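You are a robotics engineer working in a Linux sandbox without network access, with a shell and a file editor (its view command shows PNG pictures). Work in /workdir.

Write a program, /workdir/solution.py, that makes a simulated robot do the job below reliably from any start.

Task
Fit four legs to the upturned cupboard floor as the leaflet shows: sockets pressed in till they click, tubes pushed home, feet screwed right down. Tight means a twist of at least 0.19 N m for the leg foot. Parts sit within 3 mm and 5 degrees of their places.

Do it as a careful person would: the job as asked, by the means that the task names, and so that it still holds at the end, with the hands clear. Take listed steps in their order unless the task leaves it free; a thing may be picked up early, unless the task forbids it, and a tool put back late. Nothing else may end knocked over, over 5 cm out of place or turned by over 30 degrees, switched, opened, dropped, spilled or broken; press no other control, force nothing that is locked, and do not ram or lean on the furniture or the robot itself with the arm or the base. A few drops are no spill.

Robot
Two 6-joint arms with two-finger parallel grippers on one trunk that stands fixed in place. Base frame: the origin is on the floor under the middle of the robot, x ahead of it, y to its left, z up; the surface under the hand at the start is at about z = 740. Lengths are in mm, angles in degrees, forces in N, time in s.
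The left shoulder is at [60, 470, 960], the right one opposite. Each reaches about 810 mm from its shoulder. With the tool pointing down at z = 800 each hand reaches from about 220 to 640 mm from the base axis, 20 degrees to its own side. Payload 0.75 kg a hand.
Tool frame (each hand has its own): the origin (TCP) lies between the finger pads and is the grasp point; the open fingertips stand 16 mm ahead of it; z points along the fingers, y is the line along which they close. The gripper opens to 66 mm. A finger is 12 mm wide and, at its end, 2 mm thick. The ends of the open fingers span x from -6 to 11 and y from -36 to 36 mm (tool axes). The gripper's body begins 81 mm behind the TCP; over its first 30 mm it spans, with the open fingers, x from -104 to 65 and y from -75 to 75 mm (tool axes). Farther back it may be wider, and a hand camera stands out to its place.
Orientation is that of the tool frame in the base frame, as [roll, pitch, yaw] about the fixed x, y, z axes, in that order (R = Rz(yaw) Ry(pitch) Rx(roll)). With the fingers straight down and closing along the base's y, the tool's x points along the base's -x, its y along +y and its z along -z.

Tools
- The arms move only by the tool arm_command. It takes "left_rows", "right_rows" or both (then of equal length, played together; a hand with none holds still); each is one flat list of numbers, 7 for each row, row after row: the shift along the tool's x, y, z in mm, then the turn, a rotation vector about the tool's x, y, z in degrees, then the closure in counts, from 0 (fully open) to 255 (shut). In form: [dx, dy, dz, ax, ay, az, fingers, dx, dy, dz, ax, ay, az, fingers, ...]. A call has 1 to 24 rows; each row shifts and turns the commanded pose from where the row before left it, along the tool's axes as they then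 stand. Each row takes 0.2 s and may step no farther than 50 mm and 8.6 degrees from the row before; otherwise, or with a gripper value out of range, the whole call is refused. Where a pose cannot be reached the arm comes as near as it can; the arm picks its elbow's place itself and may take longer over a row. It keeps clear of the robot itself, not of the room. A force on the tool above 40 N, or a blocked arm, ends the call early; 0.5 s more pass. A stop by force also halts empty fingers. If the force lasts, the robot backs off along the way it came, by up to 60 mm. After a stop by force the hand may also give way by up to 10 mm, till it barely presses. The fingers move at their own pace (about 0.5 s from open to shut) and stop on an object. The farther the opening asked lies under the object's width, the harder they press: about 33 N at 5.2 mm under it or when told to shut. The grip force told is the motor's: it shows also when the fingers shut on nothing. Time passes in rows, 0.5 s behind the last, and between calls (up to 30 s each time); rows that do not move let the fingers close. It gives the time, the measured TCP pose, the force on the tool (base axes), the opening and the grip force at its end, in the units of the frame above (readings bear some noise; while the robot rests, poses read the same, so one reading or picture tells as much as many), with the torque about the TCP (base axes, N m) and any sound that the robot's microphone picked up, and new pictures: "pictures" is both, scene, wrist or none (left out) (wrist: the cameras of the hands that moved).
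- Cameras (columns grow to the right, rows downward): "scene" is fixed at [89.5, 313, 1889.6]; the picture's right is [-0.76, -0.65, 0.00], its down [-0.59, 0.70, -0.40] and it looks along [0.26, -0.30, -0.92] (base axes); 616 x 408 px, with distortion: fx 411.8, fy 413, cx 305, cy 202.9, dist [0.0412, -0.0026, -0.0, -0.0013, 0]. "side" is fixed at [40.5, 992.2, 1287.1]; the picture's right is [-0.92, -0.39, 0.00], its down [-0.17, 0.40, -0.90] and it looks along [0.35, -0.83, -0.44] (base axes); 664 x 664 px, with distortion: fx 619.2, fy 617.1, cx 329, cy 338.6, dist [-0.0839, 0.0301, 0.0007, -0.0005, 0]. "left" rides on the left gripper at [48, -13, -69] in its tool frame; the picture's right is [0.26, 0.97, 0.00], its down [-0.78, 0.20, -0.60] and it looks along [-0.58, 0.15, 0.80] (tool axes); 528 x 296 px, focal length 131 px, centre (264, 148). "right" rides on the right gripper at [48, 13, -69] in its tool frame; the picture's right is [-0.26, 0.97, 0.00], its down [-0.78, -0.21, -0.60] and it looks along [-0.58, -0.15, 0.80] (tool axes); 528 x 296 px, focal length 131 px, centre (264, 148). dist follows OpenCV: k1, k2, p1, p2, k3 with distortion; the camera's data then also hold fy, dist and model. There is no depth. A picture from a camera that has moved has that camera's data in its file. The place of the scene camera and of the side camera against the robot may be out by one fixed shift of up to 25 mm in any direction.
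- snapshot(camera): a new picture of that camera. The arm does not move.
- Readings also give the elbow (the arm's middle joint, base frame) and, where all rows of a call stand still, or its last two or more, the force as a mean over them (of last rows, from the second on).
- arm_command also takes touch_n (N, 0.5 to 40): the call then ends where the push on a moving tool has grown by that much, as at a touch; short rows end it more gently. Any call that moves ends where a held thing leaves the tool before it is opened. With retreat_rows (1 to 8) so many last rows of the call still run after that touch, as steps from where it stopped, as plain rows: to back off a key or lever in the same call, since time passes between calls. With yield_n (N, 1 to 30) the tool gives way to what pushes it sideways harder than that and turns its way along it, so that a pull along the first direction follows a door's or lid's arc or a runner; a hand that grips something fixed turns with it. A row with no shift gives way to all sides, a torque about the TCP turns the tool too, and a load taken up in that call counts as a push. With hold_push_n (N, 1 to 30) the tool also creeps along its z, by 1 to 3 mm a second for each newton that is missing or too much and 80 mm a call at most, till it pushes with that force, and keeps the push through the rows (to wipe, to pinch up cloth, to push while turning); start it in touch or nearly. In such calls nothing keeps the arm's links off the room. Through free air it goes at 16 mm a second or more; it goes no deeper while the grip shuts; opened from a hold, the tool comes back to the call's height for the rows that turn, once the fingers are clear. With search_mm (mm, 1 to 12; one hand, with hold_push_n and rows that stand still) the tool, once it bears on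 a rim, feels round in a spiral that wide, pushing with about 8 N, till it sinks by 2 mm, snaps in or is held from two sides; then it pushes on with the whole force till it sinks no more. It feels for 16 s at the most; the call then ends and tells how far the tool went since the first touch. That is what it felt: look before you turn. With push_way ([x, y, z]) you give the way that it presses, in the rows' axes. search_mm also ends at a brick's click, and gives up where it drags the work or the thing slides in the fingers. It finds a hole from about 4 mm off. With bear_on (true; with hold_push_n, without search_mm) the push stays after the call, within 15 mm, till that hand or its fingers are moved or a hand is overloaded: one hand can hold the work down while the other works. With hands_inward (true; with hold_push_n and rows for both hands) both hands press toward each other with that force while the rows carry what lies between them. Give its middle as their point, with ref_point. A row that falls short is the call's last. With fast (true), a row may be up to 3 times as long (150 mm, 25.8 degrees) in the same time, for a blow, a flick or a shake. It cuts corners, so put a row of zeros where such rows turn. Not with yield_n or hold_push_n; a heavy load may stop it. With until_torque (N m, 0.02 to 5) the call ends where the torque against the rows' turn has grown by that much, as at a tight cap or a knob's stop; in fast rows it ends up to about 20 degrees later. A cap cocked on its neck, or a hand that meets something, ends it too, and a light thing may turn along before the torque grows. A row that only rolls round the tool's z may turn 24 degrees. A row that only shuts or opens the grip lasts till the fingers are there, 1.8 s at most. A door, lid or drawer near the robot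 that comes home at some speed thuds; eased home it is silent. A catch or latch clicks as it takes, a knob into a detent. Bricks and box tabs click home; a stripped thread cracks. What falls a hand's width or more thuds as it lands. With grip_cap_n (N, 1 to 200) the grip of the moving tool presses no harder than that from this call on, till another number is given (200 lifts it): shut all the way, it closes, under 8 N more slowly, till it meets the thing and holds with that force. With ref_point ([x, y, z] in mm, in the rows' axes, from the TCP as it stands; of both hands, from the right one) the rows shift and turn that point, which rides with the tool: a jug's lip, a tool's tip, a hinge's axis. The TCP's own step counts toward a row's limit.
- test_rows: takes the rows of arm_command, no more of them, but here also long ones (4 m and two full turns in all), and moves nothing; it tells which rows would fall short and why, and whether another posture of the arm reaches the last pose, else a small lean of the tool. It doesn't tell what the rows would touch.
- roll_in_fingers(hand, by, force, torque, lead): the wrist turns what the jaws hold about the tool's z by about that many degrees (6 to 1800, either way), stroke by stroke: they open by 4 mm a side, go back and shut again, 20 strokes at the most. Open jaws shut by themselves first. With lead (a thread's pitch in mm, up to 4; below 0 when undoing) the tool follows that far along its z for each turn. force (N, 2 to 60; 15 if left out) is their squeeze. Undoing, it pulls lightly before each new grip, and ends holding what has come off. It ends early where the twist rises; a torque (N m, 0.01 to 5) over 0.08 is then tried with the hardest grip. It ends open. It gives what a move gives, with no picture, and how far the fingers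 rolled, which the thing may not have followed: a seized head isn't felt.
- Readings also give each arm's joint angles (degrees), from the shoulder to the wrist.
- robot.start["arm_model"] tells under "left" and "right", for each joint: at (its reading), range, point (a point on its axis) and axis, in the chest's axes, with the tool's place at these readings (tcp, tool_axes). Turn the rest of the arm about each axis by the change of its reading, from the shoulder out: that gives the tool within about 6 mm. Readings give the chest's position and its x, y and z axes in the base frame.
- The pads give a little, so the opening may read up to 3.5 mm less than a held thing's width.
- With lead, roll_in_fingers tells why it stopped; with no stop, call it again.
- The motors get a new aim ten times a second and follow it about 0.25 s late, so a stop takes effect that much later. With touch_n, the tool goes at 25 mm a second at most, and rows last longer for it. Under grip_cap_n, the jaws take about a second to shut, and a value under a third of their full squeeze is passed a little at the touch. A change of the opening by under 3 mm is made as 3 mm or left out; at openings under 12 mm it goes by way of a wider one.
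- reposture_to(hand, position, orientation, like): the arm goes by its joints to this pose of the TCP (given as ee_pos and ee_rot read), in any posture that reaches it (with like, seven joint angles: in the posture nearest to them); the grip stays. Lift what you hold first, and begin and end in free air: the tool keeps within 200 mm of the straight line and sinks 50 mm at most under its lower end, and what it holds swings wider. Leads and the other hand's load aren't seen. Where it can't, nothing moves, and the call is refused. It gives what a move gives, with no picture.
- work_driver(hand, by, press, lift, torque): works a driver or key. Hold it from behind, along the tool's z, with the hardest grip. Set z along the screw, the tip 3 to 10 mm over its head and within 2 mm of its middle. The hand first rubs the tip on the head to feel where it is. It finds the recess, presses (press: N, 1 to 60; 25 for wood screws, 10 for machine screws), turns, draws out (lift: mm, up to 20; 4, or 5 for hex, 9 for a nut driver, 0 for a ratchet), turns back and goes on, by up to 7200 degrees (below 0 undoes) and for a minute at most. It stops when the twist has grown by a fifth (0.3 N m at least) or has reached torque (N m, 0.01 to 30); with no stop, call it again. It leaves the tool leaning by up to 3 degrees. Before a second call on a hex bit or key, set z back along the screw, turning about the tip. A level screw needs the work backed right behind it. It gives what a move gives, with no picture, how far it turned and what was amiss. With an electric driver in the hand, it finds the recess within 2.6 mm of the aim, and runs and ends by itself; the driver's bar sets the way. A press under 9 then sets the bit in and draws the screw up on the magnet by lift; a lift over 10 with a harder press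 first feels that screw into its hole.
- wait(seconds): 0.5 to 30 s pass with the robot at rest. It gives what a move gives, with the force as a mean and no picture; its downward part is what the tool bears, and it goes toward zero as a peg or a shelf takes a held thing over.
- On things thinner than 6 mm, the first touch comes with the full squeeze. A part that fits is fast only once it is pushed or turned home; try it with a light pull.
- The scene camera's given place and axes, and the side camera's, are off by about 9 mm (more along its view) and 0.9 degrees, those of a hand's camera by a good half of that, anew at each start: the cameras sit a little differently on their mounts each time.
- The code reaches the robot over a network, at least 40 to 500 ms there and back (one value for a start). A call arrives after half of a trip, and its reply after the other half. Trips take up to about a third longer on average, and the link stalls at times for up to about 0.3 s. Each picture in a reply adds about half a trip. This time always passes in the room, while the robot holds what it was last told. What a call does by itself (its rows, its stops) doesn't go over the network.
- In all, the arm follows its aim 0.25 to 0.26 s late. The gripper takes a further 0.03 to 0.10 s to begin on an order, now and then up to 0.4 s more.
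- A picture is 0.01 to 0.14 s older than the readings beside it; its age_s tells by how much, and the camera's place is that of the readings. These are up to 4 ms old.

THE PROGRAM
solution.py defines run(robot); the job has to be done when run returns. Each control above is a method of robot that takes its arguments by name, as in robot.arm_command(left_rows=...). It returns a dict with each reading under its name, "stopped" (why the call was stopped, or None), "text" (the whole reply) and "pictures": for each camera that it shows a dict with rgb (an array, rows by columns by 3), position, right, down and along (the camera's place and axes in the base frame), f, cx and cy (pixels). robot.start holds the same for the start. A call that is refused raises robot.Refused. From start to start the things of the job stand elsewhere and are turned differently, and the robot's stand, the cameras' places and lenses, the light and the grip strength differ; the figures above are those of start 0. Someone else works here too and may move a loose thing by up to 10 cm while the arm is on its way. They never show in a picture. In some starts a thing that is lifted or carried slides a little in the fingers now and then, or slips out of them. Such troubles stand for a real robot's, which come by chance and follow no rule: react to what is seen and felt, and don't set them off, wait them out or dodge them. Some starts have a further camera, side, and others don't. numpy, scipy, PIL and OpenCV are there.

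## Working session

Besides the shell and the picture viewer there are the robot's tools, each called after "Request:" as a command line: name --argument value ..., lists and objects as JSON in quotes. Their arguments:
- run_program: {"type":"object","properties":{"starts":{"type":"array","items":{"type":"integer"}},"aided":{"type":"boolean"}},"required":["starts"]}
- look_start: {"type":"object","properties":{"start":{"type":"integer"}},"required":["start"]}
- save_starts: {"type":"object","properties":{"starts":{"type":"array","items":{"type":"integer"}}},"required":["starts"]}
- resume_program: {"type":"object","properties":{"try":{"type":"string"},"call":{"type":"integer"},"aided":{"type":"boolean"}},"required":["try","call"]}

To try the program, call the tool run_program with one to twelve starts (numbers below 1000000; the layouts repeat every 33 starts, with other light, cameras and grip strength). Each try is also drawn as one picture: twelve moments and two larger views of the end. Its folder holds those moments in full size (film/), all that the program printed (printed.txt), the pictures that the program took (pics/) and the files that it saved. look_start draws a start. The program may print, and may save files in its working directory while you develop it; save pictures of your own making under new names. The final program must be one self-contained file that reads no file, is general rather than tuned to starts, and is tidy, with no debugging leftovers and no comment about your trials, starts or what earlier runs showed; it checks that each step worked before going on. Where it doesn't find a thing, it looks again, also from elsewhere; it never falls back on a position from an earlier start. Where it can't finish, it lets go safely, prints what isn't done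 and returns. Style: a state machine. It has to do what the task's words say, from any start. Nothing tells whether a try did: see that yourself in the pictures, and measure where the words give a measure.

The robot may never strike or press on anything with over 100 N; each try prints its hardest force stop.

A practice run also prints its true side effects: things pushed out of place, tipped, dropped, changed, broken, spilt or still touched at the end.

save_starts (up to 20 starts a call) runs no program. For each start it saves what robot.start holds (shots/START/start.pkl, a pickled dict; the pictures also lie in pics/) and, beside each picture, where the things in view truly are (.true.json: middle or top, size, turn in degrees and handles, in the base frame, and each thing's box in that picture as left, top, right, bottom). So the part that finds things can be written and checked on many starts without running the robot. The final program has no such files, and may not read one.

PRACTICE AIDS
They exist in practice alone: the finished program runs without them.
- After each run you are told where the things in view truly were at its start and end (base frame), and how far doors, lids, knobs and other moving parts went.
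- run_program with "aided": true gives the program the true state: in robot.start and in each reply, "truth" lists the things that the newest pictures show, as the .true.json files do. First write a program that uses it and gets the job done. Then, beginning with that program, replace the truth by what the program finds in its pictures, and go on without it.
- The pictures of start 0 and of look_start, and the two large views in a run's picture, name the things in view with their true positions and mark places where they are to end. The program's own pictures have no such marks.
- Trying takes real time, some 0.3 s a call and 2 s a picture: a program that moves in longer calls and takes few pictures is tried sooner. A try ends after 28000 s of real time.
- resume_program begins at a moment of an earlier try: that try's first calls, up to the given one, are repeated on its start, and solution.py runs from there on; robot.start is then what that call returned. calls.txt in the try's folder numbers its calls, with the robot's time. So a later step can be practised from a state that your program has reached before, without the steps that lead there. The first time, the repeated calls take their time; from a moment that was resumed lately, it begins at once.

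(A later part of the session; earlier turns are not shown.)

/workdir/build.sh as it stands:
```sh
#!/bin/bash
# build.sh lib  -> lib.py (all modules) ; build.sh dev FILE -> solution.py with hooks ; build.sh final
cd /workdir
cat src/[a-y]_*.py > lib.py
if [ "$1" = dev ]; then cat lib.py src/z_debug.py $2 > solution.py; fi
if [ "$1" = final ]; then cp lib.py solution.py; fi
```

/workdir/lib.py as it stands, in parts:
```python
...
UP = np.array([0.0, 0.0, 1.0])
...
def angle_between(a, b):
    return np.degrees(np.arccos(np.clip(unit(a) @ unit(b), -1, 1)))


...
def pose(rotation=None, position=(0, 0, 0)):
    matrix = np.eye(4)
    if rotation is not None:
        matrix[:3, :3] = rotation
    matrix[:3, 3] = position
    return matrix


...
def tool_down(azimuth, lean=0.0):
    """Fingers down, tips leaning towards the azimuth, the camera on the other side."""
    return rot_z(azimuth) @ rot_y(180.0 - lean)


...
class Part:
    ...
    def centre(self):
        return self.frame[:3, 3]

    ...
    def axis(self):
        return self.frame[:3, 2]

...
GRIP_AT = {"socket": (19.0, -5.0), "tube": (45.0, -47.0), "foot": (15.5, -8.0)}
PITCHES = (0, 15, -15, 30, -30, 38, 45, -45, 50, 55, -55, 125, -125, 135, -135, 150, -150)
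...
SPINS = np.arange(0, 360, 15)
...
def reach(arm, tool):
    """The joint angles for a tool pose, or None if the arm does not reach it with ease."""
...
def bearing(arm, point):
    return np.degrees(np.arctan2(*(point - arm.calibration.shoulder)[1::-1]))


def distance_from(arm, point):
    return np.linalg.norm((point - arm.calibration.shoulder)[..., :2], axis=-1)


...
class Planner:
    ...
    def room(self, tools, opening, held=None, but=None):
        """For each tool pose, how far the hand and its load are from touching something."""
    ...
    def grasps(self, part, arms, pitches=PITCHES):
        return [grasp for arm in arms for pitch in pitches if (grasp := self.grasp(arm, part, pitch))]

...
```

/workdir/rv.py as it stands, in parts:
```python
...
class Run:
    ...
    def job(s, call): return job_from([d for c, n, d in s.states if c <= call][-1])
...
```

```bash
cd /workdir && cat src/i_skills.py
```

```text
# ---------------------------------------------------------------------------------------------
# Skills: looking, picking, placing, fitting, screwing and sliding
# ---------------------------------------------------------------------------------------------

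# Poses from which an arm is calibrated: place from the panel's middle (y towards the arm's side),
# height, roll of the hand, lean, and direction of the lean.
CALIBRATION_POSES = [(-20, 80, 990, 0, 0, 0), (-60, 80, 930, -90, 0, 0), (-60, 20, 930, -160, 0, 0),
                     (-80, 130, 930, -40, 25, -70), (0, 80, 930, 0, 25, 0), (-60, 80, 930, 90, 0, 0),
                     (-60, 80, 930, 160, 0, 0), (-80, 150, 930, 40, 25, 70), (-130, 190, 940, 0, -20, 0),
                     (-80, 120, 905, -30, 0, 0)]

# The gap at which a part is lined up over its seat.
HOVER = 7.0

# A foot's thread, the roll of one stroke, and the torque beyond the wrist's friction (N m) that shows it tight.
THREAD_DEPTH, THREAD_TURNS = 12.0, 3
STROKE = 315.0
TIGHT_TORQUE = 0.09
TWIST_OPENING = 41.0
MOST_STROKES = 7


def park(arm, planner=None):
    goal = backward(arm.shoulder, pose(tool_down(-88 * arm.sign), arm.shoulder + (10, -255 * arm.sign, 100)))
    if np.abs(goal - arm.q).max() > 3:
        arm.travel(planner.route(arm, goal) if planner else [goal])
        arm.anchor()


def calibration_shots(arm, panel):
    shots = []
    for x, y, z, roll, lean, direction in CALIBRATION_POSES:
        place = np.array([*transform(panel, (x, y * arm.sign, 0))[:2], z])
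        rotation = tool_down(bearing(arm, place) + direction * arm.sign, lean) @ rot_z((roll + direction) * arm.sign)
        limit = 545 + WRIST_TO_TCP * np.sin(np.radians(lean)) * np.cos(np.radians(direction)) - max(0, z - 930) / 2
        place -= heading(bearing(arm, place)) * max(0.0, distance_from(arm, place) - limit)
        arm.travel([arm.calibration.joints(pose(rotation, place))])
        picture = arm.picture()
        shots.append((arm.q, picture))
    return shots


class Skills:
    """What an arm can do on the table; each skill checks its result and raises Trouble if it fails."""

    def __init__(self, world):
        self.world, self.planner = world, Planner(world)

    def go(self, arm, tool):
        arm.travel(self.planner.route(arm, arm.calibration.joints(tool)))

    # --- looking -----------------------------------------------------------------------------

    def look_at(self, arm, point, distance=200.0, aside=0.0):
        """A view of a point from above, or None if the arm has no place for it."""
        for lean in (0, 15, 30, 45):
            rotation = from_rotvec(heading(bearing(arm, point)) * aside) @ tool_down(bearing(arm, point), lean)
            tool = backed_off(pose(rotation, point), distance)
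            if self.planner.easiest(arm, [[tool]], arm.opening if arm.held else FULL_OPENING, arm.held):
                self.go(arm, tool)
                if arm.closure and not arm.held:
                    arm.open()
                return arm.look()
        return None

    def sweep(self, arm, count):
        """Views of all the table that is nearer to this arm than to the other; each count has its own."""
        views = []
        for ring, radius in enumerate((300, 470, 640)):
            for angle in np.arange(-80 - 11 * (count % 3), 60, np.degrees(230 / radius))[::(-1) ** ring]:
                point = np.array([*(arm.shoulder + radius * heading(angle * arm.sign))[:2], LIP_Z])
                if self.world.inside_table(point) > -10 and point[1] * arm.sign > -40:
                    views.append(self.look_at(arm, point))
        return [view for view in views if view]

    def look_around(self, arm, point):
        """Looks at a place from two sides and notes the loose parts there."""
        point = np.array([*point[:2], LIP_Z])
        views = [view for view in (self.look_at(arm, point, 190.0, aside) for aside in (15, -15)) if view]
        if views:
            self.see_panel(views[-1], point)
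            update_parts(views, self.world, point, 160.0)

    def see_panel(self, view, near, load=None, guess=None):
        """The panel as this view shows it, truest at the place near, or None; the world takes it over."""
        pivot, believed = np.array([*near[:2], BOARD_Z]), self.world.panel
        steps = level_grid(pose(), (-1, 2), (-1, 2), 1).reshape(-1, 3)
        starts = [shifted(believed, 10 * step) for step in steps]
        if guess is not None:
            starts += [shifted(guess, 24 * step) for step in steps]
        options = []
        for start in starts:
            parts = replace(self.world, panel=start).parts() + ([load] if load else [])
            busy = view.blocked | view.mask(outline_of(parts), grow=3)
            fit = align([view], lambda v, frame: panel_edges(v, frame, busy), start, pivot,
                        (0.4, 0.4, 2, 8, 8, 2), (7, 5, 3, 2, 2))
            shift = transform(fit.frame @ inverse(believed), pivot) - pivot
            support = panel_support(view, fit.frame, busy)
            as_believed = guess is None and np.linalg.norm(shift) < 15
            if (support > 0.4 and fit.share > 0.6 and abs(shift[2]) < 6
                    and (as_believed or seats_show(view, fit.frame, self.world.legs))):
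                options.append((support + fit.share - 0.01 * min(np.linalg.norm(shift), 20), fit.frame))
        if not options:
            return None
        frame = max(options, key=lambda option: option[0])[1]
        self.world.panel = levelled(frame)
        return frame

    def locate_panel(self, arm):
        """Looks for the panel from above, also where it has been moved."""
        believed = self.world.panel
        for aside, towards_arm in ((0, 0), (15, 80), (-15, 160)):
            point = transform(believed, (-30, towards_arm * arm.sign, 0))
            if view := self.look_at(arm, point, 230.0, aside):
                guess = search_panel(view, believed, 180, 18, self.world.racks)
                if self.see_panel(view, point, arm.held and arm.load, guess) is not None:
                    return
        raise Trouble("the panel is not in sight")

    def see_load(self, arm, view):
        """Measures how the held part sits between the fingers."""
        tool = arm.tool
        others = outline_of(self.world.parts() + [lip_of(self.world.panel)])
        fit = None
        for slides in ([0], [-5, 5, 10, 16]):
            fits = [align_part([view], Part(arm.held.kind, shifted(arm.load.frame, -UP * slide)), others,
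                               (0.7, 5, 0.7, 4, 0.7, 4), (6, 4, 3, 2, 2), tool[:3, :3]) for slide in slides]
            fit = max(fits + ([fit] if fit else []), key=lambda f: f.share)
            if fit.share > 0.75:
                break
        if fit.share > 0.45:
            arm.held = Part(arm.held.kind, inverse(tool) @ fit.frame)

    def see_seat(self, view, hole, load):
        """Finds a bare hole, or the socket in it, and shifts the panel to agree; tells whether it is in sight."""
        world = self.world
        kind = "socket" if world.legs[hole] else "hole"
        seat = standing(kind, *world.hole(hole, FITTED_Z[kind]))
        others = outline_of(world.parts(but=seat) + [load, lip_of(world.panel)])
        starts = [np.zeros(3)] + [8 * heading(angle) for angle in range(0, 360, 60)]
        fits = [align_part([view], Part(kind, shifted(seat.frame, start)), others, (0.3, 0.3, 0.3, 6, 6, 0.5),
                           (5, 3, 2, 2), floor=BOARD_Z) for start in starts]
        fit = max(fits, key=lambda f: f.found * f.share)
        if fit.found < 24 or fit.share < 0.6:
            return False
        world.panel = shifted(world.panel, (fit.frame[:3, 3] - seat.centre) * (1, 1, 0))
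        return True

    def see_fallen(self, arm, hole, kind):
        """Notes a part that has fallen into the seat for which it was meant."""
        world = self.world
        view = self.look_at(arm, world.hole(hole, FITTED_Z[kind]), 110.0, 15)
        if view is None or self.see_panel(view, world.hole(hole)) is None:
            return
        others = outline_of(world.parts() + [lip_of(world.panel)])
        fits = [align_part([view], standing(kind, *world.hole(hole, FITTED_Z[kind] + height)), others,
                           (2, 2, 2, 2, 2, 4), (4, 3, 2, 2), floor=BOARD_Z) for height in (0, 6, 12)]
        fit = max(fits, key=lambda f: f.share)
        part = Part(kind, fit.frame)
        if fit.found > 15 and fit.share > 0.7 and world.on_seat(part):
            world.loose.append(part)

    def feel_height(self, arm):
        """Touches a bare place with the shut fingers and corrects the arm's height by it."""
        spots, rooms = self.planner.free_spots(standing("tube", 0, 0, 0), True, ())
        radii = distance_from(arm, spots)
        costs = np.abs(radii - 470) + 9 * np.maximum(0, radii - 570) + np.maximum(0, 80 - rooms) - 8 * spots[:, 2]
        order = np.argsort(costs)[:40]
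        tools = [pose(tool_down(bearing(arm, spot)), spot + UP * FINGERTIP_Z) for spot in spots[order]]
        best = self.planner.easiest(arm, [[shifted(tool, UP * height) for height in (12, 60, 120)] for tool in tools],
                                    PUSH_OPENING, extras=list(costs[order] / 20))
        if best is None:
            return
        tool = tools[best[0]]
        arm.open(PUSH_OPENING)
        arm.travel(self.planner.route(arm, within_reach(arm, shifted(tool, UP * 190))))
        self.go(arm, shifted(tool, UP * 22))
        arm.settle(shifted(tool, UP * 12), tolerance=3.0)
        arm.lower(24.0)
        arm.press(11)
        error = arm.tool[2, 3] - tool[2, 3]
        if abs(error) < 7.0:
            arm.calibration = arm.calibration.raised(-error)
        arm.relax()
        arm.advance(UP * 40, 12)
        arm.travel([within_reach(arm, shifted(tool, UP * 190))])
        arm.open()

    # --- picking and placing -----------------------------------------------------------------

    def approach(self, grasp):
        """Goes to a part and looks; gives it, or None if it is not as thought, which the world then knows."""
        arm, world, planned = grasp.arm, self.world, grasp.part
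        arm.open(grasp.opening)
        self.go(arm, backed_off(grasp.tool, 55))
        if not world.on_seat(planned):
            update_parts([arm.look()], world, planned.centre, 70.0)
        if world.like(planned) is None:
            self.look_around(arm, planned.centre)
            if world.like(planned):
                self.go(arm, backed_off(grasp.tool, 55))
        return world.like(planned)

    def grip(self, arm, kind, width):
        arm.shut(width)
        if not -6.0 < arm.opening - width < 2.5:
            raise Trouble(f"the fingers did not close on the {kind} as they should")

    def pick(self, grasp):
        """Picks a part up; False if the grasp has to be planned anew."""
        arm, world, part = grasp.arm, self.world, self.approach(grasp)
        if part is None:
            return False
        tool = motion_between(grasp.part, upright_if_nearly(part)) @ grasp.tool
        way, short = tool[:3, 2], 26.0 if abs(grasp.pitch) > 20 else 23.0
        if self.planner.room([tool, backed_off(tool, short)], grasp.opening, but=part).min() < -1.5:
            return False
        arm.settle(backed_off(tool, short + 4), way, tolerance=2.5)
        fit = align_part([arm.look()], part, outline_of(world.parts(but=part) + [lip_of(world.panel)]),
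                         (2, 2, 2, 4, 4, 2), (5, 3, 2, 2), floor=world.floor(part.centre))
        if fit.share < (0.45 if part.kind == "tube" else 0.75):
            arm.advance(-30 * way, 12)
            self.look_around(arm, part.centre)
            return False
        seen = Part(part.kind, fit.frame)
        tool[:3, 3] = transform(seen.frame, UP * GRIP_AT[part.kind][abs(grasp.pitch) > 90])
        arm.settle(backed_off(tool, short + 2), way, tolerance=1.3)
        if arm.advance_to(tool, way, 9.0) > 5.0:
            raise Trouble(f"the fingers did not get down around the {part.kind}")
        self.grip(arm, part.kind, grasp.width)
        held = seen.moved(inverse(arm.tool))
        centred = about(held.centre, turn_onto(held.axis, held.axis * (1, 0, 1)), (0, -held.centre[1], 0))
        arm.held = held.moved(centred)
        world.loose.remove(part)
        if part.tilt > 60:
            world.toppled.add(part.kind)
        arm.advance(UP * 30, 8)
        return True

    def bring(self, arm, target, gap, tolerance):
        """Brings the held part exactly to a gap above the target."""
        arm.settle(shifted(arm.tool_for(target), UP * gap), tip=arm.tip, tolerance=tolerance)

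    def let_go(self, arm, opening, rise=45.0):
        arm.relax()
        arm.open(opening)
        arm.advance(-rise * arm.tool[:3, 2], 10)

    def lower_until_it_rests(self, arm):
        gap = arm.load.points()[:, 2].min() - self.world.floor(arm.load.centre)
        if gap > 20:
            arm.advance(-UP * (gap - 15), 8)
        arm.lower(min(gap, 20) + 18)

    def set_down(self, arm, target, opening):
        tool = self.planner.placing(arm, arm.held, target, arm.opening + 10)
        if tool is None:
            raise Trouble(f"no posture for setting the {target.kind} down")
        self.go(arm, shifted(tool, UP * 28))
        self.see_load(arm, arm.look())
        self.bring(arm, target, 10.0, 3.0)
        self.lower_until_it_rests(arm)
        self.world.loose.append(arm.load)
        self.let_go(arm, opening)

    def get_clear(self, arm):
        """Takes the load off a hand, lets go of what it does not properly hold, and backs it off."""
        held, arm.held = arm.held, None
        arm.relax()
        arm.rest()
        if held and arm.grips:
            arm.held = held
        else:
            for step in (4, 12):
                arm.open(min(FULL_OPENING, arm.opening + step))
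        arm.travel([within_reach(arm, shifted(arm.tool, UP * 40) if arm.held else backed_off(arm.tool, 45))])
        arm.anchor()

    # --- fitting -----------------------------------------------------------------------------

    def see_target(self, arm, hole, gap=None):
        """Looks at the held part and its seat, from a gap above it; gives the part as it is to be fitted."""
        kind = arm.held.kind
        for _ in range(3):
            if gap:
                viewpoint = at_mouth(self.world, hole, kind).moved(pose(None, step_aside(arm, arm.tool, kind)))
                self.bring(arm, viewpoint, gap, 3.0)
            view = arm.look()
            self.see_load(arm, view)
            if self.see_seat(view, hole, arm.load):
                return standing(kind, *self.world.hole(hole, FITTED_Z[kind]))
            self.world.mishaps.append(arm.tool)
            self.locate_panel(arm)
            self.carry_to_seat(arm, hole)
        raise Trouble("the seat is not in plain sight")

    def carry_to_seat(self, arm, hole):
        kind = arm.held.kind
        tool = self.planner.fitting(arm, arm.held, hole, arm.opening + 10)
        if tool is None:
            raise Trouble(f"no posture for fitting the {kind}")
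        self.go(arm, arm.calibration.tool(within_reach(arm, shifted(tool, UP * 24 + step_aside(arm, tool, kind)))))

    def fit(self, arm, hole):
        """Lowers the held part into its seat, a little aside at each new try, and pushes it home."""
        kind = arm.held.kind
        push_home = {"socket": self.press_socket, "tube": self.push_tube, "foot": self.start_foot}[kind]
        self.carry_to_seat(arm, hole)
        self.see_target(arm, hole)
        for nudge in [np.zeros(3)] * 2 + [2.0 * heading(angle) for angle in range(0, 360, 72)]:
            seat = self.see_target(arm, hole, HOVER + 1)
            entry = Part(kind, shifted(seat.frame, nudge + UP * ENTRY[kind]))
            self.bring(arm, entry, HOVER, 1.2)
            arm.advance_to(shifted(arm.tool_for(entry), UP * 1.5), -UP, 4.0, arm.tip, 0.8)
            if kind == "socket":
                arm.sound = None
            for attempt in range(2):
                if attempt:
                    arm.stir(1.1 if kind == "foot" else 1.6)
                arm.lower(arm.load.centre[2] - entry.centre[2] + FREE_WAY[kind] + 4.0)
                inside = arm.load.centre[2] < entry.centre[2] - FREE_WAY[kind] / 2
                if inside:
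                    break
            if push_home(arm, seat, inside):
                self.world.legs[hole].append(kind)
                self.keep_clicked(arm)
                self.let_go(arm, min(FULL_OPENING, arm.opening + 21))
                return
            arm.relax()
            arm.advance(UP * (entry.centre[2] + HOVER + 6 - arm.load.centre[2]), 6)
        if kind == "tube" and kind in self.world.toppled:
            arm.held = arm.held.flipped()
        raise Trouble(f"the {kind} does not go into its seat")

    def press_socket(self, arm, _seat, inside):
        arm.press(14, 22, 29, 36, until=CLICK)
        for extra in (12, 24) if inside else ():
            if arm.sound != CLICK:
                arm.press(20, 34, until=CLICK)
                arm.shove(extra)
        return arm.sound == CLICK

    def push_tube(self, arm, seat, inside):
        if inside:
            arm.press(15, 28)
        return arm.load.centre[2] < seat.centre[2] + 3.0

    def start_foot(self, arm, seat, inside):
        if inside:
            arm.press(12)
        return arm.load.centre[2] < seat.centre[2] + THREAD_DEPTH + 4.0

    def keep_clicked(self, arm):
        """Presses on the gripped leg if its socket has been levered out."""
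        if arm.sound == UNCLICK:
            arm.sound = None
            self.press_socket(arm, None, True)

    # --- screwing ----------------------------------------------------------------------------

    def see_foot(self, arm, hole):
        """Looks down on the foot of a leg, with the board behind it."""
        world = self.world
        arm.open()
        for turn in (0, 60, -60):
            above = world.hole(hole, FITTED_Z["foot"] + THREAD_DEPTH + GRIP_AT["foot"][0] + 26)
            way = rot_z(turn) @ world.corner_way(hole)
            roll = (bearing(arm, above) - np.degrees(np.arctan2(way[1], way[0]))) % 360 - 180
            tool = pose(tool_down(bearing(arm, above)) @ rot_z(np.clip(roll, -STROKE / 2, STROKE / 2)), above)
            self.go(arm, tool)
            arm.settle(tool, tolerance=3.0)
            view, place = arm.look(), world.hole(hole, FITTED_Z["foot"])
            others = [part for part in world.parts() if np.linalg.norm((part.centre - place)[:2]) > 30]
            guesses = [standing("foot", *(place + UP * height)) for height in np.linspace(0, THREAD_DEPTH, 3)]
            fits = [align_part([view], guess, outline_of(others + [lip_of(world.panel)]),
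                               (0.5, 0.5, 0.5, 4, 4, 4), (6, 4, 3, 2, 2)) for guess in guesses]
            fit = max(fits, key=lambda f: f.share)
            if fit.share > 0.6:
                return Part("foot", fit.frame)
            self.locate_panel(arm)
        if not world.strokes[hole]:
            world.legs[hole].remove("foot")
        raise Trouble("the foot is not on its tube")

    def over_foot(self, arm, foot, height):
        """Rolls the hand back for a stroke; gives the tool pose on the foot's axis at a height from its middle."""
        place = transform(foot.frame, UP * height)
        tool = pose(tool_down(bearing(arm, place)) @ rot_z(-STROKE / 2), place)
        arm.roll(arm.calibration.joints(tool)[5] - arm.q[5])
        return tool

    def screw(self, arm, hole):
        """Turns a foot one stroke down its thread, pressing on it, since the tube is loose in its socket."""
        world = self.world
        tool = self.over_foot(arm, self.see_foot(arm, hole), GRIP_AT["foot"][0])
        arm.settle(backed_off(tool, 26), tolerance=1.2)
        if arm.advance_to(tool, -UP, 9.0, tolerance=1.0) > 4.0:
            raise Trouble("the fingers did not get down around the foot")
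        self.grip(arm, "foot", grip_width("foot", GRIP_AT["foot"][0]))
        arm.press(18)
        before = arm.tool[2, 3]
        arm.roll(STROKE)
        world.strokes[hole] += 1
        if before - arm.tool[2, 3] < 2.3 and world.strokes[hole] * STROKE > THREAD_TURNS * 360:
            world.seated.add(hole)
        self.keep_clicked(arm)
        self.let_go(arm, FULL_OPENING, 36.0)

    def tighten(self, arm, hole):
        """Twists a foot that is down by the fingertips on its top, which can press harder than a grip holds."""
        world, foot = self.world, self.see_foot(arm, hole)
        world.seated.remove(hole)
        if foot.centre[2] > FITTED_Z["foot"] + THREAD_DEPTH / 2:
            return
        tool = self.over_foot(arm, foot, SHAPES["foot"][-1, 2] + FINGERTIP_Z)
        arm.open(TWIST_OPENING)
        arm.settle(backed_off(tool, 11), tolerance=1.0)
        arm.advance_to(backed_off(tool, 3), -UP, 4.0, tolerance=0.8)
        arm.lower(12.0)
        for _ in range(2):
            with contextlib.suppress(Stopped):
                arm.press(20, 30)
                arm.roll(20)
                arm.twist()
        arm.press(15)
        if arm.twist(until_torque=TIGHT_TORQUE):
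            world.tight.add(hole)
        self.let_go(arm, TWIST_OPENING, 20.0)

    # --- sliding the panel -------------------------------------------------------------------

    def slide_panel(self, push):
        """Puts the shut fingers behind an edge of the panel and pushes it."""
        arm, world, before = push.arm, self.world, self.world.panel
        arm.open(PUSH_OPENING)
        self.go(arm, shifted(push.start, UP * 35))
        arm.settle(shifted(push.start, UP * 18), tolerance=2.0)
        if arm.advance_to(push.start, -UP, 9.0, tolerance=3.0) > 7.0:
            raise Trouble("the fingers did not get down behind the panel")
        riding_up = np.tan(np.radians(max(0.0, push.slope - 20)))
        with contextlib.suppress(Stopped):
            arm.drag(push.end[:3, 3], 6.0 * (unit(push.way) - UP * riding_up))
        short = max(0.0, (push.end - arm.tool)[:3, 3] @ unit(push.way))
        world.panel = shifted(before, unit(push.way) * max(0.0, np.linalg.norm(push.way) - short))
        arm.relax()
        arm.advance(UP * 35 - unit(push.way) * 8, 10)
        self.locate_panel(arm)
        if (world.panel - before)[:3, 3] @ unit(push.way) < 0.5 * np.linalg.norm(push.way) - 4:
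            raise Trouble("the panel does not slide")
```

```bash
cd /workdir && cat src/g_arm.py && cat rv.py sim.py && cat src/z_debug.py
```

```text
# ---------------------------------------------------------------------------------------------
# Moving an arm
# ---------------------------------------------------------------------------------------------

# What the microphone tells when a socket clicks in and when it is levered out.
CLICK, UNCLICK = "snap", "pop"


class Trouble(Exception):
    """A step did not go as planned."""


class Stopped(Trouble):
    """The robot ended a move early."""


def closure_for(opening):
    return int(round(255 * (1 - opening / FULL_OPENING)))


class Arm:
    """Steers one arm in its joints, making up for their play, sag and softness.

    aim holds the joint angles of the commanded pose and q the measured ones. A joint follows its
    aim only once the friction is overcome; sense tells which way each one was last drawn.
    """

    PLAY = np.array([0.6, 1.1, 1.0, 0.25, 0.4, 0.6])
    SAG = np.array([0.0, -0.9, -0.3, 0.0, 0.0, 0.0])
    STIFFNESS = np.array([1.4, 4.1, 4.1, 1.5, 1.5, 1.0])

    def __init__(self, robot, side):
        self.robot, self.side = robot, side
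        self.sign = 1 if side == "left" else -1
        self.shoulder = np.add(robot.start["chest position"], robot.start["arm_model"][side]["point"][1])
        self.held, self.closure, self.sound = None, 0, None
        self.read(robot.start)
        mount = inverse(forward(self.shoulder, self.q)) @ camera_pose(robot.start["pictures"][side])
        self.calibration = Calibration(self.shoulder, mount)
        self.aim, self.sense, self.slack = self.q.copy(), np.zeros(6), np.zeros(6)

    @property
    def tool(self):
        return self.calibration.tool(self.q)

    @property
    def load(self):
        """The held part in the base frame."""
        return self.held.moved(self.tool)

    @property
    def tip(self):
        """The lower end of the held part in the tool's frame."""
        return transform(self.held.frame, UP * SHAPES[self.held.kind][0, 1])

    @property
    def grips(self):
        return self.closure == 255 and self.opening > 20

    def tool_for(self, target):
        """The nearest tool pose in which the held part is at a target."""
        return motion_between(self.load, target) @ self.tool

    def read(self, reply):
        def value(name):
            return reply[f"{self.side}_{name}"]
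        rotation = Rotation.from_euler("xyz", value("ee_rot"), degrees=True).as_matrix()
        self.q = backward(self.shoulder, pose(rotation, value("ee_pos")))
        self.force = np.array(reply.get(f"{self.side}_mean force", value("wrist_force")))
        self.opening, self.readings = value("finger_gap"), value("joint angles")
        for sound in (CLICK, UNCLICK):
            if sound in str(reply.get("heard", "")):
                self.sound = sound

    def send(self, rows, **options):
        reply = self.robot.arm_command(**{f"{self.side}_rows": [float(x) for x in np.ravel(rows)]}, **options)
        self.read(reply)
        if "stopped in row" in (reply["stopped"] or ""):
            self.aim, self.sense, self.slack = self.q.copy(), np.zeros(6), self.SAG
            raise Stopped(reply["stopped"])
        if self.held and not self.grips:
            raise Trouble(f"the {self.held.kind} slipped out of the {self.side} hand")
        return reply

    def rows_to(self, goal, step):
        """Rows that take the aim to the goal, evenly in the joints and at most step mm apart."""
        rolling = np.abs(goal - self.aim)[:5].max() < 1e-6
        for count in itertools.count(1):
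            frames = [forward(self.shoulder, q) for q in np.linspace(self.aim, goal, count + 1)]
            moves = [inverse(a) @ b for a, b in zip(frames, frames[1:])]
            rows = np.array([[*move[:3, 3], *to_rotvec(move[:3, :3]), self.closure] for move in moves])
            if (np.linalg.norm(rows[:, :3], axis=1).max() <= step
                    and np.linalg.norm(rows[:, 3:6], axis=1).max() <= (23.0 if rolling else 8.4)):
                break
        if rolling:
            rows[:, :5] = 0.0
        self.aim = np.array(goal)
        return list(rows)

    def follow(self, aims, step, rest=1, **options):
        """Plays a series of aims and then some rows at rest."""
        rows = [row for aim in aims for row in self.rows_to(aim, step)] + [[0] * 6 + [self.closure]] * rest
        while len(rows) > 24:
            self.send(rows[:22])
            rows = rows[22:]
        return self.send(rows, **options)

    def anchor(self):
        """Makes the robot's commanded pose equal to the aim; for use in free air."""
        frame = forward(self.shoulder, self.aim)
        angles = Rotation.from_matrix(frame[:3, :3]).as_euler("xyz", degrees=True)
        self.read(self.robot.reposture_to(hand=self.side, position=frame[:3, 3].tolist(),
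                                          orientation=angles.tolist(), like=list(self.readings)))

    def travel(self, route):
        """Goes through free air by way of some postures."""
        self.follow([q + self.SAG for q in route], 32 if self.held else 45)
        self.sense, self.slack = np.zeros(6), self.SAG

    def sense_for(self, q, way):
        change = self.calibration.joints(shifted(self.calibration.tool(q), 10 * unit(way))) - q
        return np.where(change < -0.03, -1.0, 1.0)

    def turn_round(self, changes):
        """How far the aims have to move before the joints follow these changes."""
        sense = np.where(np.abs(changes) > 0.1, np.sign(changes), self.sense)
        taken_up = (sense - self.sense) * self.PLAY / 2
        self.sense, self.slack = sense, self.slack + taken_up
        return taken_up

    def hook(self, target, sense):
        """Moves the joints to a target so that each arrives in the given sense."""
        error = target - self.q
        ahead = error * sense
        hooked = (self.sense != sense) | (ahead < -0.06)
        unknown = self.PLAY * (self.sense != sense) * np.where(self.sense == 0, 0.3, 0.8)
        goal = self.aim + np.where(hooked | (ahead > 0), error, 0) + sense * unknown
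        start = np.where(hooked & (ahead < 1.6 * self.PLAY), goal - sense * 1.6 * self.PLAY, self.aim)
        shares = ([0, 0] if np.any(start != self.aim) else []) + [0.45, 0.75, 0.92, 1]
        self.follow([start + (goal - start) * share for share in shares], 12)
        self.sense = sense

    def trim(self, tip, offset):
        """Shifts a point of the tool a little by the wrist joints alone, which have the least play."""
        here = transform(self.tool, tip)
        slopes = [transform(self.calibration.tool(self.q + step), tip) - here for step in np.eye(6)[3:5]]
        changes = np.r_[0, 0, 0, np.linalg.lstsq(np.transpose(slopes), offset, rcond=None)[0], 0]
        self.follow([self.aim + changes + self.turn_round(changes) / 2], 12, rest=2)

    def settle(self, tool, way=-UP, tip=(0, 0, 0), tolerance=1.0):
        """Brings a point of the tool onto its line of approach, with the play taken up for that way."""
        target = self.calibration.joints(tool)
        sense = self.sense_for(target, way)
        for _ in range(5):
            miss = transform(self.tool, tip) - transform(tool, tip)
            along = miss @ unit(way)
            aside = miss - along * unit(way)
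            if (not np.array_equal(sense[:3], self.sense[:3]) or np.linalg.norm(aside) > 3.2 or abs(along) > 4.0
                    or angle_between(self.tool[:3, 2], tool[:3, 2]) > 1.5):
                self.hook(target, sense)
            elif np.linalg.norm(aside) > tolerance:
                self.trim(tip, -aside)
            else:
                break
            if np.abs(self.aim - self.q).max() > 4.0:
                raise Trouble(f"the {self.side} arm does not get to its place")
        self.slack = self.aim - self.q

    def advance(self, offset, step=4.0, force=(0, 0, 0)):
        """Shifts the tool a short way in a straight line, on which it builds up a force."""
        here, count = self.tool, int(np.ceil(np.linalg.norm(offset) / 15))
        changes = [self.calibration.joints(shifted(here, np.multiply(offset, k / count))) - self.q
                   + self.give(force) * k / count for k in range(1, count + 1)]
        taken_up = self.turn_round(changes[-1])
        self.follow([self.aim + taken_up + change for change in [0] + changes], step)

    def advance_to(self, tool, way, stage, tip=(0, 0, 0), tolerance=1.5):
        """Steers a point of the tool to its place in stages, until it is there or held up; gives the miss."""
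        def miss():
            return transform(tool, tip) - transform(self.tool, tip)

        due, friction = miss() @ way, np.clip(self.force[2], 3.0, 6.0)
        for _ in range(16):
            rest = miss() @ way
            if rest < 1.5 or rest - due > 18.0 or self.force[2] > friction + 6.0:
                break
            length = rest / np.ceil(rest / stage)
            self.advance(way * length)
            due -= length
            aside = miss() - (miss() @ way) * way
            if self.force[2] < friction + 2.5 and np.linalg.norm(aside) > tolerance:
                self.trim(tip, aside)
        return np.linalg.norm(miss() - min(miss() @ way, 0.0) * way)

    def lower(self, distance):
        """Goes straight down until the tool is held up, so far at the most."""
        self.advance_to(shifted(self.tool, -UP * distance), -UP, 5.0, tolerance=np.inf)

    def stir(self, angle):
        """Swings the wrist in a spiral, out to an angle and back."""
        turns = np.linspace(0, 1, 23)[1:]
        radii = angle * np.interp(turns, (0, 0.1, 0.55, 0.85, 1), (0, 0.5, 1, 1, 0))
        swings = [(0, 0, 0, *heading(1100 * turn)[:2] * radius, 0) for turn, radius in zip(turns, radii)]
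        self.follow(self.aim + np.array(swings), 12, rest=2)

    def give(self, force, q=None):
        """How far the aim has to lead the joints for the tool to exert a force."""
        return joint_torques(self.shoulder, self.q if q is None else q, force) / self.STIFFNESS

    def press(self, *levels, until=None):
        """Presses straight down until the force reads each level in turn, or until a sound is heard."""
        start, lead = self.tool, self.give(-UP)
        for newtons in np.repeat(levels, 3):
            missing = min(newtons - self.force[2], 38.0 - np.linalg.norm(self.force))
            if missing > 2.0 and not (until and self.sound == until):
                exerted = lead @ (self.aim - self.q - self.slack) / (lead @ lead)
                sunk = self.calibration.joints(shifted(start, UP * (self.tool[2, 3] - start[2, 3])))
                goal = sunk + self.slack + lead * (exerted + 0.9 * missing)
                with contextlib.suppress(Stopped):
                    self.follow(np.linspace(self.aim, goal, 4)[1:], 6, rest=2)

    def shove(self, newtons):
        """Adds a short push to a press; the robot's force limit ends it."""
        with contextlib.suppress(Stopped):
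            self.follow([self.aim + self.give(-UP * newtons)], 50)

    def drag(self, goal, force):
        """Draws the tool to a place in stages, each of which makes up for the last, while it exerts a force."""
        start = self.tool[:3, 3]
        way, length = unit(goal - start), np.linalg.norm(goal - start)
        for done in [*np.arange(22, length - 10, 28), *[length] * 4]:
            offset = start + way * done - self.tool[:3, 3]
            if self.force[2] > 8.0:
                offset[2] = max(offset[2], 0.0)
            if offset @ way > 3.0 and np.linalg.norm(self.force) < 32.0:
                self.advance(offset, 5, force)
                force = 0 * force

    def relax(self):
        """Takes all load off the tool without moving it."""
        self.follow([self.q + self.slack - self.sense * self.PLAY / 2], 6)
        self.slack = self.slack - self.sense * self.PLAY / 2
        self.sense = np.zeros(6)

    def roll(self, angle):
        self.follow([self.aim + (0, 0, 0, 0, 0, angle)], 1, rest=2)

    def twist(self, **options):
        """Rolls on while the press grows until the robot ends the move; tells whether the torque ended it."""
        row = self.give(-UP * 2.5) + (0, 0, 0, 0, 0, 7)
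        try:
            self.follow([self.aim + count * row for count in range(1, 13)], 50, **options)
        except Stopped as stop:
            return "torque grew" in str(stop)
        return False

    def rest(self):
        self.follow([], 0, rest=2)

    def open(self, opening=FULL_OPENING):
        self.held, self.closure = None, closure_for(opening)
        self.rest()

    def shut(self, width):
        """Closes the fingers in small steps, so that they do not fling a part that they meet askew."""
        steps = [closure_for(opening) for opening in np.arange(self.opening - 4, width - 3, -4)]
        self.closure = 255
        self.send([[0] * 6 + [closure] for closure in [*steps, 255, 255]])

    def picture(self):
        return self.follow([], 0, pictures="wrist")["pictures"][self.side]

    def look(self):
        view = View(self.picture(), self.calibration.camera(self.q))
        view.block_hand(self.tool, self.opening, 1.5)
        return view
"""Offline access to the looks of a dev run."""
from t1 import *
import lib, json, glob, io, sys
from PIL import Image
def job_from(data):
    class U(pickle.Unpickler):
        def persistent_load(s, i): return None if i == 'robot' else getattr(lib, i)
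        def find_class(s, m, n): return getattr(lib, n) if hasattr(lib, n) and not m.startswith(('numpy','collections','builtins')) else super().find_class(m, n)
    return U(io.BytesIO(data)).load()
class Run:
    def __init__(s, name):
        s.dir = glob.glob('/workdir/runs/%s' % name)[0]; d = pickle.load(open(s.dir + '/dev.pkl', 'rb')); s.states, s.looks = d['states'], d['looks']
        files = sorted([f for f in glob.glob(s.dir + '/pics/*.png') if f.endswith(('left.png', 'right.png'))], key=lambda f: int(f.split('/')[-1].split('_')[0]))
        for l, f in zip(s.looks[::-1], files[::-1]): l['file'] = f
        s.last = job_from(s.states[-1][2])
    def job(s, call): return job_from([d for c, n, d in s.states if c <= call][-1])
    def look(s, call):
        l = min(s.looks, key=lambda l: abs(l['call'] - call)); job = s.job(l['call'] - 1)
        arm = [a for a in job.arms if a.side == l['side']][0]
        p = json.load(open(l['file'][:-3] + 'json')); p['rgb'] = np.array(Image.open(l['file']).convert('RGB'))
        arm.q, arm.opening = l['q'], l['opening']; arm.held = l['held'] and Part(*l['held'])
        if 'cal' in l: arm.calibration = arm.calibration.varied(l['cal'])
        w = job.world; w.panel = l['panel']; w.loose = [Part(*x) for x in l['loose']]; w.legs = l['legs']
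        v = View(p, arm.calibration.camera(arm.q)); v.block_hand(arm.tool, arm.opening, 1.5); v.info = l
        return job, arm, v
def outline(im, v, things, col, sc):
    for t in things:
        m = v.mask(t.solids()); c, _ = cv2.findContours(cv2.resize(m, None, fx=sc, fy=sc, interpolation=0), cv2.RETR_EXTERNAL, cv2.CHAIN_APPROX_NONE); cv2.drawContours(im, c, -1, col, 1)
    return im
def show(run, calls, sc=1.5, cols=2, marks=True):
    ims = []
    for c in calls:
        job, arm, v = run.look(c); w = job.world
        busy = v.blocked | v.mask(outline_of(w.parts() + ([arm.load] if arm.held else [])), grow=3)
        im = draw(v, panel_edges(v, w.panel, busy) if marks else None, sc)
        if marks: outline(im, v, w.parts(), (0, 255, 255), sc); outline(im, v, [arm.load] if arm.held else [], (255, 0, 255), sc)
        cv2.putText(im, '%d %s' % (v.info['call'], v.info['tag']), (5, 20), 0, .6, (0, 0, 255), 2); ims.append(im)
    cv2.imwrite('/workdir/v/a.png', mont(ims, cols))
if __name__ == '__main__':
    show(Run(sys.argv[1] + '*' if '_' not in sys.argv[1] else sys.argv[1].replace('_', '_start')), [int(a) for a in sys.argv[2:]])
"""Planner dry run: the skills teleport things, but plan all routes and postures."""
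from tr import *
from t1 import *
import lib, sys, multiprocessing as mp
class Fake:
    class Refused(Exception): pass
    def __init__(s, st): s.start = start(st)
def travel(self, route): self.q = np.array(route[-1]); self.aim = self.q.copy()
Arm.travel = travel; Arm.anchor = lambda s: None
def _open(s, o=66.): s.held = None; s.opening = o; s.closure = 0
Arm.open = _open
def put(arm, tool): arm.q = arm.calibration.joints(tool)
class Dry(Skills):
    log = []
    def pick(s, g):
        a = g.arm; a.open(g.opening); s.go(a, backed_off(g.tool, 55))
        part = min(s.world.loose, key=lambda p: np.linalg.norm(p.centre - g.part.centre)); s.world.loose.remove(part)
        a.held = g.held; a.opening = g.width; a.closure = 255; put(a, shifted(g.tool, UP * 30)); s.log.append('%s%s%s' % (a.side[0].upper(), part.kind[0], '(%d)' % g.pitch if g.pitch else '')); return True
    def set_down(s, a, target, opening):
        s.go(a, shifted(s.planner.placing(a, a.held, target, a.opening + 10), UP * 28)); put(a, backed_off(shifted(a.tool, -UP * 28), 45)); s.world.loose.append(target); a.open(opening); s.log[-1] += '>' + ('t' if target.tilt > 1 else '')
    def fit(s, a, hole):
        k = a.held.kind; s.carry_to_seat(a, hole); put(a, shifted(a.tool_for(standing(k, *s.world.hole(hole, FITTED_Z[k] + ENTRY[k]))), UP * 24))
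        ang = angle_between(a.tool[:3, :2] @ a.calibration.given_mount[:2, 3], s.world.corner_way(hole))
        put(a, shifted(a.tool, UP * (45 - 24 - ENTRY[k] + (4 if k == 'foot' else 0)))); a.open(); s.world.legs[hole].append(k); s.log[-1] += '%d' % hole + ('!%d' % ang if ang > 35 else '')
    def feel_height(s, a): pass
    def screw(s, a, hole):
        grip = s.world.hole(hole, FITTED_Z['foot'] + 12 + 15.5); tool = pose(tool_down(bearing(a, grip)) @ rot_z(-STROKE / 2), grip)
        if reach(a, backed_off(tool, 36)) is None: s.log[-1] += 'NOREACH'
        s.go(a, backed_off(tool, 36)); put(a, backed_off(tool, 24)); s.world.tight.add(hole)
    def locate_panel(s, a): s.look_at(a, s.world.panel[:3, 3], 230.)
    def slide_panel(s, p):
        a = p.arm; a.open(PUSH_OPENING); s.go(a, shifted(p.start, UP * 35)); put(a, shifted(p.end, UP * 35))
        c = transform(s.world.panel, CENTRE_OF_WEIGHT); tip = transform(p.tool, UP * 15); s.world.panel = about(c, rot_z(np.degrees(np.cross(tip - c, p.way)[2] / TURNING_AREA)), p.way) @ s.world.panel; s.log.append('slide%s%s(l%d s%d y%d r%d)' % (a.side[0].upper(), (s.world.panel - s.home)[:2, 3].round().astype(int).tolist(), angle_between(p.tool[:3, 2], -UP), p.slope, (p.end - s.world.panel)[1, 3], yaw_of(s.world.panel)))
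    def look_at(s, arm, point, distance=200., aside=0.):
        arm.look = lambda: None; return super().look_at(arm, point, distance, aside)
def world_of(st, rng, front=-183):
    T = truth(st); c = [t for t in T if 'panel' in t['name']][0]['centre']; P = flat_pose(c[0], c[1] + 11, 758, 0)
    W = World(P, transform(P, [(front, -654, -18), (500, -654, -18), (500, 638, -18), (front, 638, -18)]))
    W.racks = [Box(shifted(P, (9, y, -2)), (*-RACK_HALF, -16), (*RACK_HALF, 0)) for y in (270, -295)]
    W.leaflets = pickle.load(open('maps.pkl', 'rb'))[st].leaflets
    for t in T:
        k = t['name'].split()[-1]
        if k in KINDS and all(np.hypot(*(p.centre - t['centre'])[:2]) > 10 for p in W.loose):
            W.loose.append(resting(k, 30, rng.uniform(0, 360), np.array([*t['centre'][:2], 740.])) if t['tilt'] > 10 else standing(k, *t['centre'][:2], np.mean(t['foot_top_z'])))
    return W
def one(st, change=None):
    rng = np.random.default_rng(st); job = Job(Fake(st)); W = job.world = world_of(st, rng); job.home = W.panel; job.skills = Dry(W); job.skills.log = []; job.skills.home = W.panel; job.planner = job.skills.planner
    if change: change(W, rng)
    for a in job.arms: park(a)
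    state = State.CHOOSE; t0 = time.time(); n = len(W.loose)
    while state not in (State.DONE, State.RECOVER) and job.steps < 110: state = job.step(state)
    return '%2d %s n%d %.0fs %s %s' % (st, job.home[:2, 3].astype(int), n, time.time() - t0, ' '.join(job.skills.log), 'OK' if len(W.tight) == 4 and state is State.DONE else 'FAIL %s' % job.troubles)
if __name__ == '__main__':
    with mp.Pool(2) as p:
        for r in p.imap(one, [int(a) for a in sys.argv[1:]] or range(33)): print(r, flush=True)


# ======================= development hooks (never part of the final file) =======================
import copy, inspect, os, pickle, time, traceback
np.set_printoptions(precision=1, suppress=True, linewidth=220, floatmode='fixed')
class DEV:
    fits = []
    calls = 0; t = 0; log = None; looks = []; job = None; truth = None; stop = None; cpu = 0; halt_on_trouble = False; most = 99
def note(*a):
    print(*a, file=DEV.log, flush=True)
def _things(r):
    T = r.get('truth')
    return None if not T else T if isinstance(T, list) else T['things']
def _fmt(t): return '%s(%.0f,%.0f,%.1f t%d y%.0f)' % (t['name'].split()[-1][:4], *t['centre'][:2], np.mean(t['foot_top_z']) if t['tilt'] < 2 else t['centre'][2], t['tilt'], t['yaw'])
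def _p(p): return '%s(%.1f,%.1f,%.1f t%.1f)' % (p.kind[:4], *p.centre, p.tilt)
class Spy:
    def __init__(s, robot): s._r = robot; s.start = robot.start; s.Refused = robot.Refused
    def __getattr__(s, name):
        f = getattr(s._r, name)
        def g(**k):
            r = f(**k); DEV.calls += 1; DEV.t = r.get('time', DEV.t); DEV.truth = _things(r) or DEV.truth; return r
        return g
_read = Arm.read
def _dbg_read(self, r):
    _read(self, r)
    if not hasattr(self, 'aim') or DEV.log is None: return
    names = [f.function for f in inspect.stack(0)[1:9]]
    names = [n for n in names if n not in ('send', 'follow', 'step', 'run', '_dbg_step', 'wrapped', '_dbg_look', '<genexpr>', '<listcomp>', 'picture')][:2]
    T = self.tool
    note('%4d %6.1f %s %-26s P %6.1f %6.1f %5.1f z %5.1f %5.1f q6 %4.0f F %5.1f %5.1f %5.1f M %5.2f e %s g %.1f' % (DEV.calls, DEV.t, self.side[0], '<'.join(names)[:26], *T[:3, 3], *np.degrees(T[:2, 2]), self.q[5], *self.force, r[self.side + '_moment'][2], self.aim - self.q, self.opening), r.get('heard', ''), r.get('stopped') or '')
    if r.get('pictures') and _things(r):
        note('       TRUE', ' '.join(_fmt(t) for t in _things(r) if 'panel' in t['name'] or np.linalg.norm((np.array(t['centre']) - T[:3, 3] - 30 * T[:3, 2])[:2]) < 60))
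Arm.read = _dbg_read
_look = Arm.look
def _dbg_look(self):
    v = _look(self); w = DEV.job.world
    DEV.looks.append(dict(call=DEV.calls, side=self.side, q=self.q.copy(), opening=self.opening, held=self.held and (self.held.kind, self.held.frame), truth=DEV.truth,
        cal=self.calibration.values.copy(), panel=w.panel.copy(), loose=[(p.kind, p.frame) for p in w.loose], legs=copy.deepcopy(w.legs), tag=inspect.stack(0)[1].function))
    return v
Arm.look = _dbg_look
def _wrap(owner, name, show):
    f = getattr(owner, name) if owner else globals()[name]
    def wrapped(*a, **k):
        t0 = time.process_time(); r = f(*a, **k); note('       %s %.1fs' % (name, time.process_time() - t0), show(r, *a)); return r
    setattr(owner, name, wrapped) if owner else globals().__setitem__(name, wrapped)
_wrap(None, 'find_parts', lambda r, *a: ' '.join(_p(p) for p in r))
_wrap(None, 'calibrate', lambda r, *a: (r[0].values, r[1][:3, 3], round(yaw_of(r[1]), 2), r[2]))
_wrap(Skills, 'see_panel', lambda r, s, *a: None if r is None else (r[:3, 3], to_rotvec(r[:3, :3])))
_wrap(Skills, 'see_load', lambda r, s, arm, v: (arm.held.centre, np.degrees(arm.held.axis[:2]), _p(arm.load), 'share %.2f' % DEV.fit.share))
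_wrap(Arm, 'twist', lambda r, *a: r)
_wrap(Calibration, 'raised', lambda r, c, h: round(h, 2))
_wrap(Skills, 'see_foot', lambda r, *a: _p(r))
_wrap(Skills, 'see_seat', lambda r, s, v, h, l: (r, s.world.hole(h)[:2], max((f.found, round(f.share, 2)) for f in DEV.fits[-7:])))
_ap = align_part
def align_part(*a, **k):
    DEV.fit = f = _ap(*a, **k); DEV.fits = DEV.fits[-9:] + [f]
    if inspect.stack(0)[1].function in ('pick',): note('       align_part', _p(Part(a[1].kind, f.frame)), f.found, '%.2f' % f.share)
    return f
def _state_of(job):
    import io
    class P(pickle.Pickler):
        def persistent_id(s, o): return 'robot' if isinstance(o, Spy) else 'Trouble' if isinstance(o, type) and o.__name__ in ('Refused', 'error') else o.__name__ if isinstance(o, type) and o.__name__ in globals() and o.__module__ == Job.__module__ else None
    b = io.BytesIO(); P(b).dump(job); return b.getvalue()
def _job_from(data, robot):
    import io
    class U(pickle.Unpickler):
        def persistent_load(s, i): return robot if i == 'robot' else globals()[i]
    return U(io.BytesIO(data)).load()
_step = Job.step
def _dbg_step(self, state):
    if state.name == 'RECOVER' and len(self.troubles) > DEV.most: return State.DONE
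    DEV.states.append((DEV.calls, state.name, _state_of(self))); n = len(self.troubles)
    g = self.grasp
    note('=== %s call %d t %.0f' % (state.name, DEV.calls, DEV.t), ('%s %s pitch %d open %d -> %s' % (g.arm.side, _p(g.part), g.pitch, g.opening, _p(self.target) if self.target else 'hole %s' % self.hole)) if state.name == 'PICK' else (self.panel_goal[:2, 3], self.world.panel[:2, 3]) if state.name == 'SLIDE' else '')
    nxt = _step(self, state)
    if len(self.troubles) > n:
        if not isinstance(self.troubles[-1], Trouble): note(''.join(traceback.format_exception(self.troubles[-1]))); self.troubles[-1] = Trouble('EXC ' + repr(self.troubles[-1]))
        note('!!! TROUBLE', self.troubles[-1]); print('t%d #%d %s: %s' % (DEV.t, DEV.calls, state.name, str(self.troubles[-1])[:90]))
        if DEV.halt_on_trouble: return State.DONE
    if DEV.stop and DEV.stop(self, nxt): return State.DONE
    return nxt
Job.step = _dbg_step
def dev_run(robot, body=None):
    DEV.log = open('log.txt', 'w'); DEV.states = []; robot = Spy(robot); state = State.PREPARE
    try:
        if robot.start['time'] > 0:
            src, call = RESUME[:2]
            for c, name, data in pickle.load(open('/workdir/runs/%s/dev.pkl' % src, 'rb'))['states']:
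                if c == call and name != 'START' and (len(RESUME) < 3 or name == RESUME[2]): job, state = _job_from(data, robot), State[name]
            DEV.calls = call; DEV.t = robot.start['time']
        else: job = Job(robot)
        job.setbacks = (Trouble, robot.Refused, ValueError, cv2.error)
        DEV.job = job; DEV.states.append((DEV.calls, 'START', _state_of(job)))
        body(job, state) if body else job.run(state)
        T = _things(robot.snapshot(camera='scene'))
        if T: note('FINAL', ' '.join(_fmt(t) for t in T))
        print('end t%d calls %d legs %s' % (DEV.t, DEV.calls, [len(l) for l in job.world.legs] if job.world else None))
    except Exception:
        note(traceback.format_exc()); print(traceback.format_exc()[-500:])
    finally:
        pickle.dump(dict(states=DEV.states, looks=DEV.looks), open('dev.pkl', 'wb'))
def run(robot): dev_run(robot)
```

```bash
cd /workdir && grep -n "===\|!!!\|find_parts" runs/042_start49/log.txt | sed -n 14,50p | cut -c1-260; cat > t40.py <<'E'
from rv import *
r = Run('042_start49'); job = r.job(312); w = job.world
for p in w.loose: print(p.kind, p.centre.round(1), round(p.tilt), np.degrees(np.arctan2(p.axis[1], p.axis[0])).round(), [round(distance_from(a, p.centre)) for a in job.arms], [round(bearing(a, p.centre)) for a in job.arms])
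print(w.panel[:3,3], w.legs)
part = [p for p in w.loose if p.kind == 'socket'][0]
print(job.planner.grasps(part, job.arms))
arm = job.arms[0]
for pitch in PITCHES + (60,-60,70,-70,80,-80):
    height = GRIP_AT['socket'][abs(pitch) > 90]
    tools = [part.frame @ pose(tool_down(spin, pitch), UP * height) for spin in SPINS]
    out = []
    for s, t in zip(SPINS, tools):
        lean = angle_between(t[:3,2], -UP)
        if reach(arm, t) is not None: out.append((int(s), round(lean), round(job.planner.room([t], 58, but=part)[0],1)))
    print(pitch, out)
E
./build.sh lib; python3 t40.py
```

```text
239:=== FIT call 170 t 381 
270:=== CHOOSE call 194 t 430 
271:=== PICK call 194 t 430 left sock(293.8,270.9,760.0 t0.0) pitch 0 open 60 -> sock(380.0,0.0,778.5 t0.0)
277:       find_parts 0.3s sock(292.4,271.6,759.3 t29.8)
286:       find_parts 0.8s foot(417.8,384.7,758.4 t1.9) sock(291.3,271.1,758.4 t30.3)
287:=== CHOOSE call 203 t 447 
288:=== PICK call 203 t 447 left sock(291.3,271.1,758.4 t30.3) pitch -30 open 60 -> sock(380.0,-60.0,778.5 t0.0)
294:       find_parts 0.3s sock(292.0,271.6,758.3 t29.3)
306:=== SET_DOWN call 216 t 473 
312:!!! TROUBLE the left arm does not get to its place
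313:=== RECOVER call 219 t 484 
322:=== SET_DOWN call 225 t 496 
335:=== CHOOSE call 235 t 516 
336:=== PICK call 235 t 516 right sock(382.7,59.9,776.7 t0.0) pitch 15 open 60 -> sock(400.0,-80.0,778.5 t0.0)
344:       find_parts 0.2s sock(382.8,59.8,777.7 t1.7)
355:=== SET_DOWN call 249 t 546 
369:=== CHOOSE call 260 t 568 
370:=== PICK call 260 t 568 right sock(401.3,-76.5,778.1 t0.0) pitch 0 open 60 -> hole 1
376:       find_parts 0.3s sock(401.4,-77.1,777.9 t0.3)
390:=== FIT call 275 t 595 
423:=== CHOOSE call 301 t 650 
424:=== PICK call 301 t 650 left sock(638.3,348.8,758.9 t0.0) pitch 15 open 60 -> sock(380.0,-20.0,778.5 t0.0)
432:       find_parts 0.3s sock(728.0,340.4,763.0 t29.5)
441:       find_parts 0.6s sock(728.4,339.7,761.6 t29.5)
442:=== CHOOSE call 312 t 672 
443:!!! TROUBLE no socket can be reached
444:=== RECOVER call 312 t 672 
462:       find_parts 0.4s sock(728.7,339.4,761.3 t28.3)
463:=== CHOOSE call 324 t 694 
464:!!! TROUBLE no socket can be reached
465:=== RECOVER call 324 t 694 
483:       find_parts 0.0s 
484:=== CHOOSE call 336 t 716 
485:!!! TROUBLE no socket can be reached
486:=== RECOVER call 336 t 716 
504:       find_parts 0.0s 
505:=== CHOOSE call 348 t 738 
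socket [728.4 339.7 761.6] 29 -5.0 [681, 1053] [-11, 50]
foot [417.8 384.7 758.4] 2 -136.0 [368, 929] [-13, 67]
foot [ 703.1 -310.9  760.2] 0 159.0 [1012, 665] [-51, 14]
foot [ 423.9 -481.8  761.7] 1 133.0 [1019, 366] [-69, -2]
foot [402. 514. 758.] 1 46.0 [345, 1044] [7, 71]
tube [ 507.6 -386.7  797.7] 0 -83.0 [967, 458] [-62, 11]
tube [ 449.8 -369.3  799. ] 1 104.0 [925, 405] [-65, 15]
tube [ 350.3 -333.   802.1] 0 -95.0 [854, 324] [-70, 25]
tube [ 423.9 -288.1  799. ] 0 57.0 [841, 410] [-64, 27]
[408.82  17.33 758.  ] [['socket'], ['socket'], ['socket'], []]
[]
0 []
15 []
-15 []
30 []
-30 []
38 []
45 []
-45 []
50 []
55 []
-55 []
125 []
-125 []
135 []
-135 []
150 []
-150 []
60 [(0, 31, np.float64(20.6)), (345, 31, np.float64(18.9))]
-60 [(180, 31, np.float64(21.1))]
70 [(0, 41, np.float64(19.5)), (15, 43, np.float64(17.6)), (330, 44, np.float64(16.3)), (345, 41, np.float64(19.7))]
-70 [(150, 44, np.float64(2.2)), (165, 41, np.float64(11.3)), (180, 41, np.float64(-1.9)), (195, 43, np.float64(-9.5))]
80 [(0, 51, np.float64(5.0)), (15, 53, np.float64(7.4)), (330, 54, np.float64(8.2))]
-80 [(150, 54, np.float64(-22.5)), (180, 51, np.float64(-11.3)), (195, 53, np.float64(-18.5))]
```

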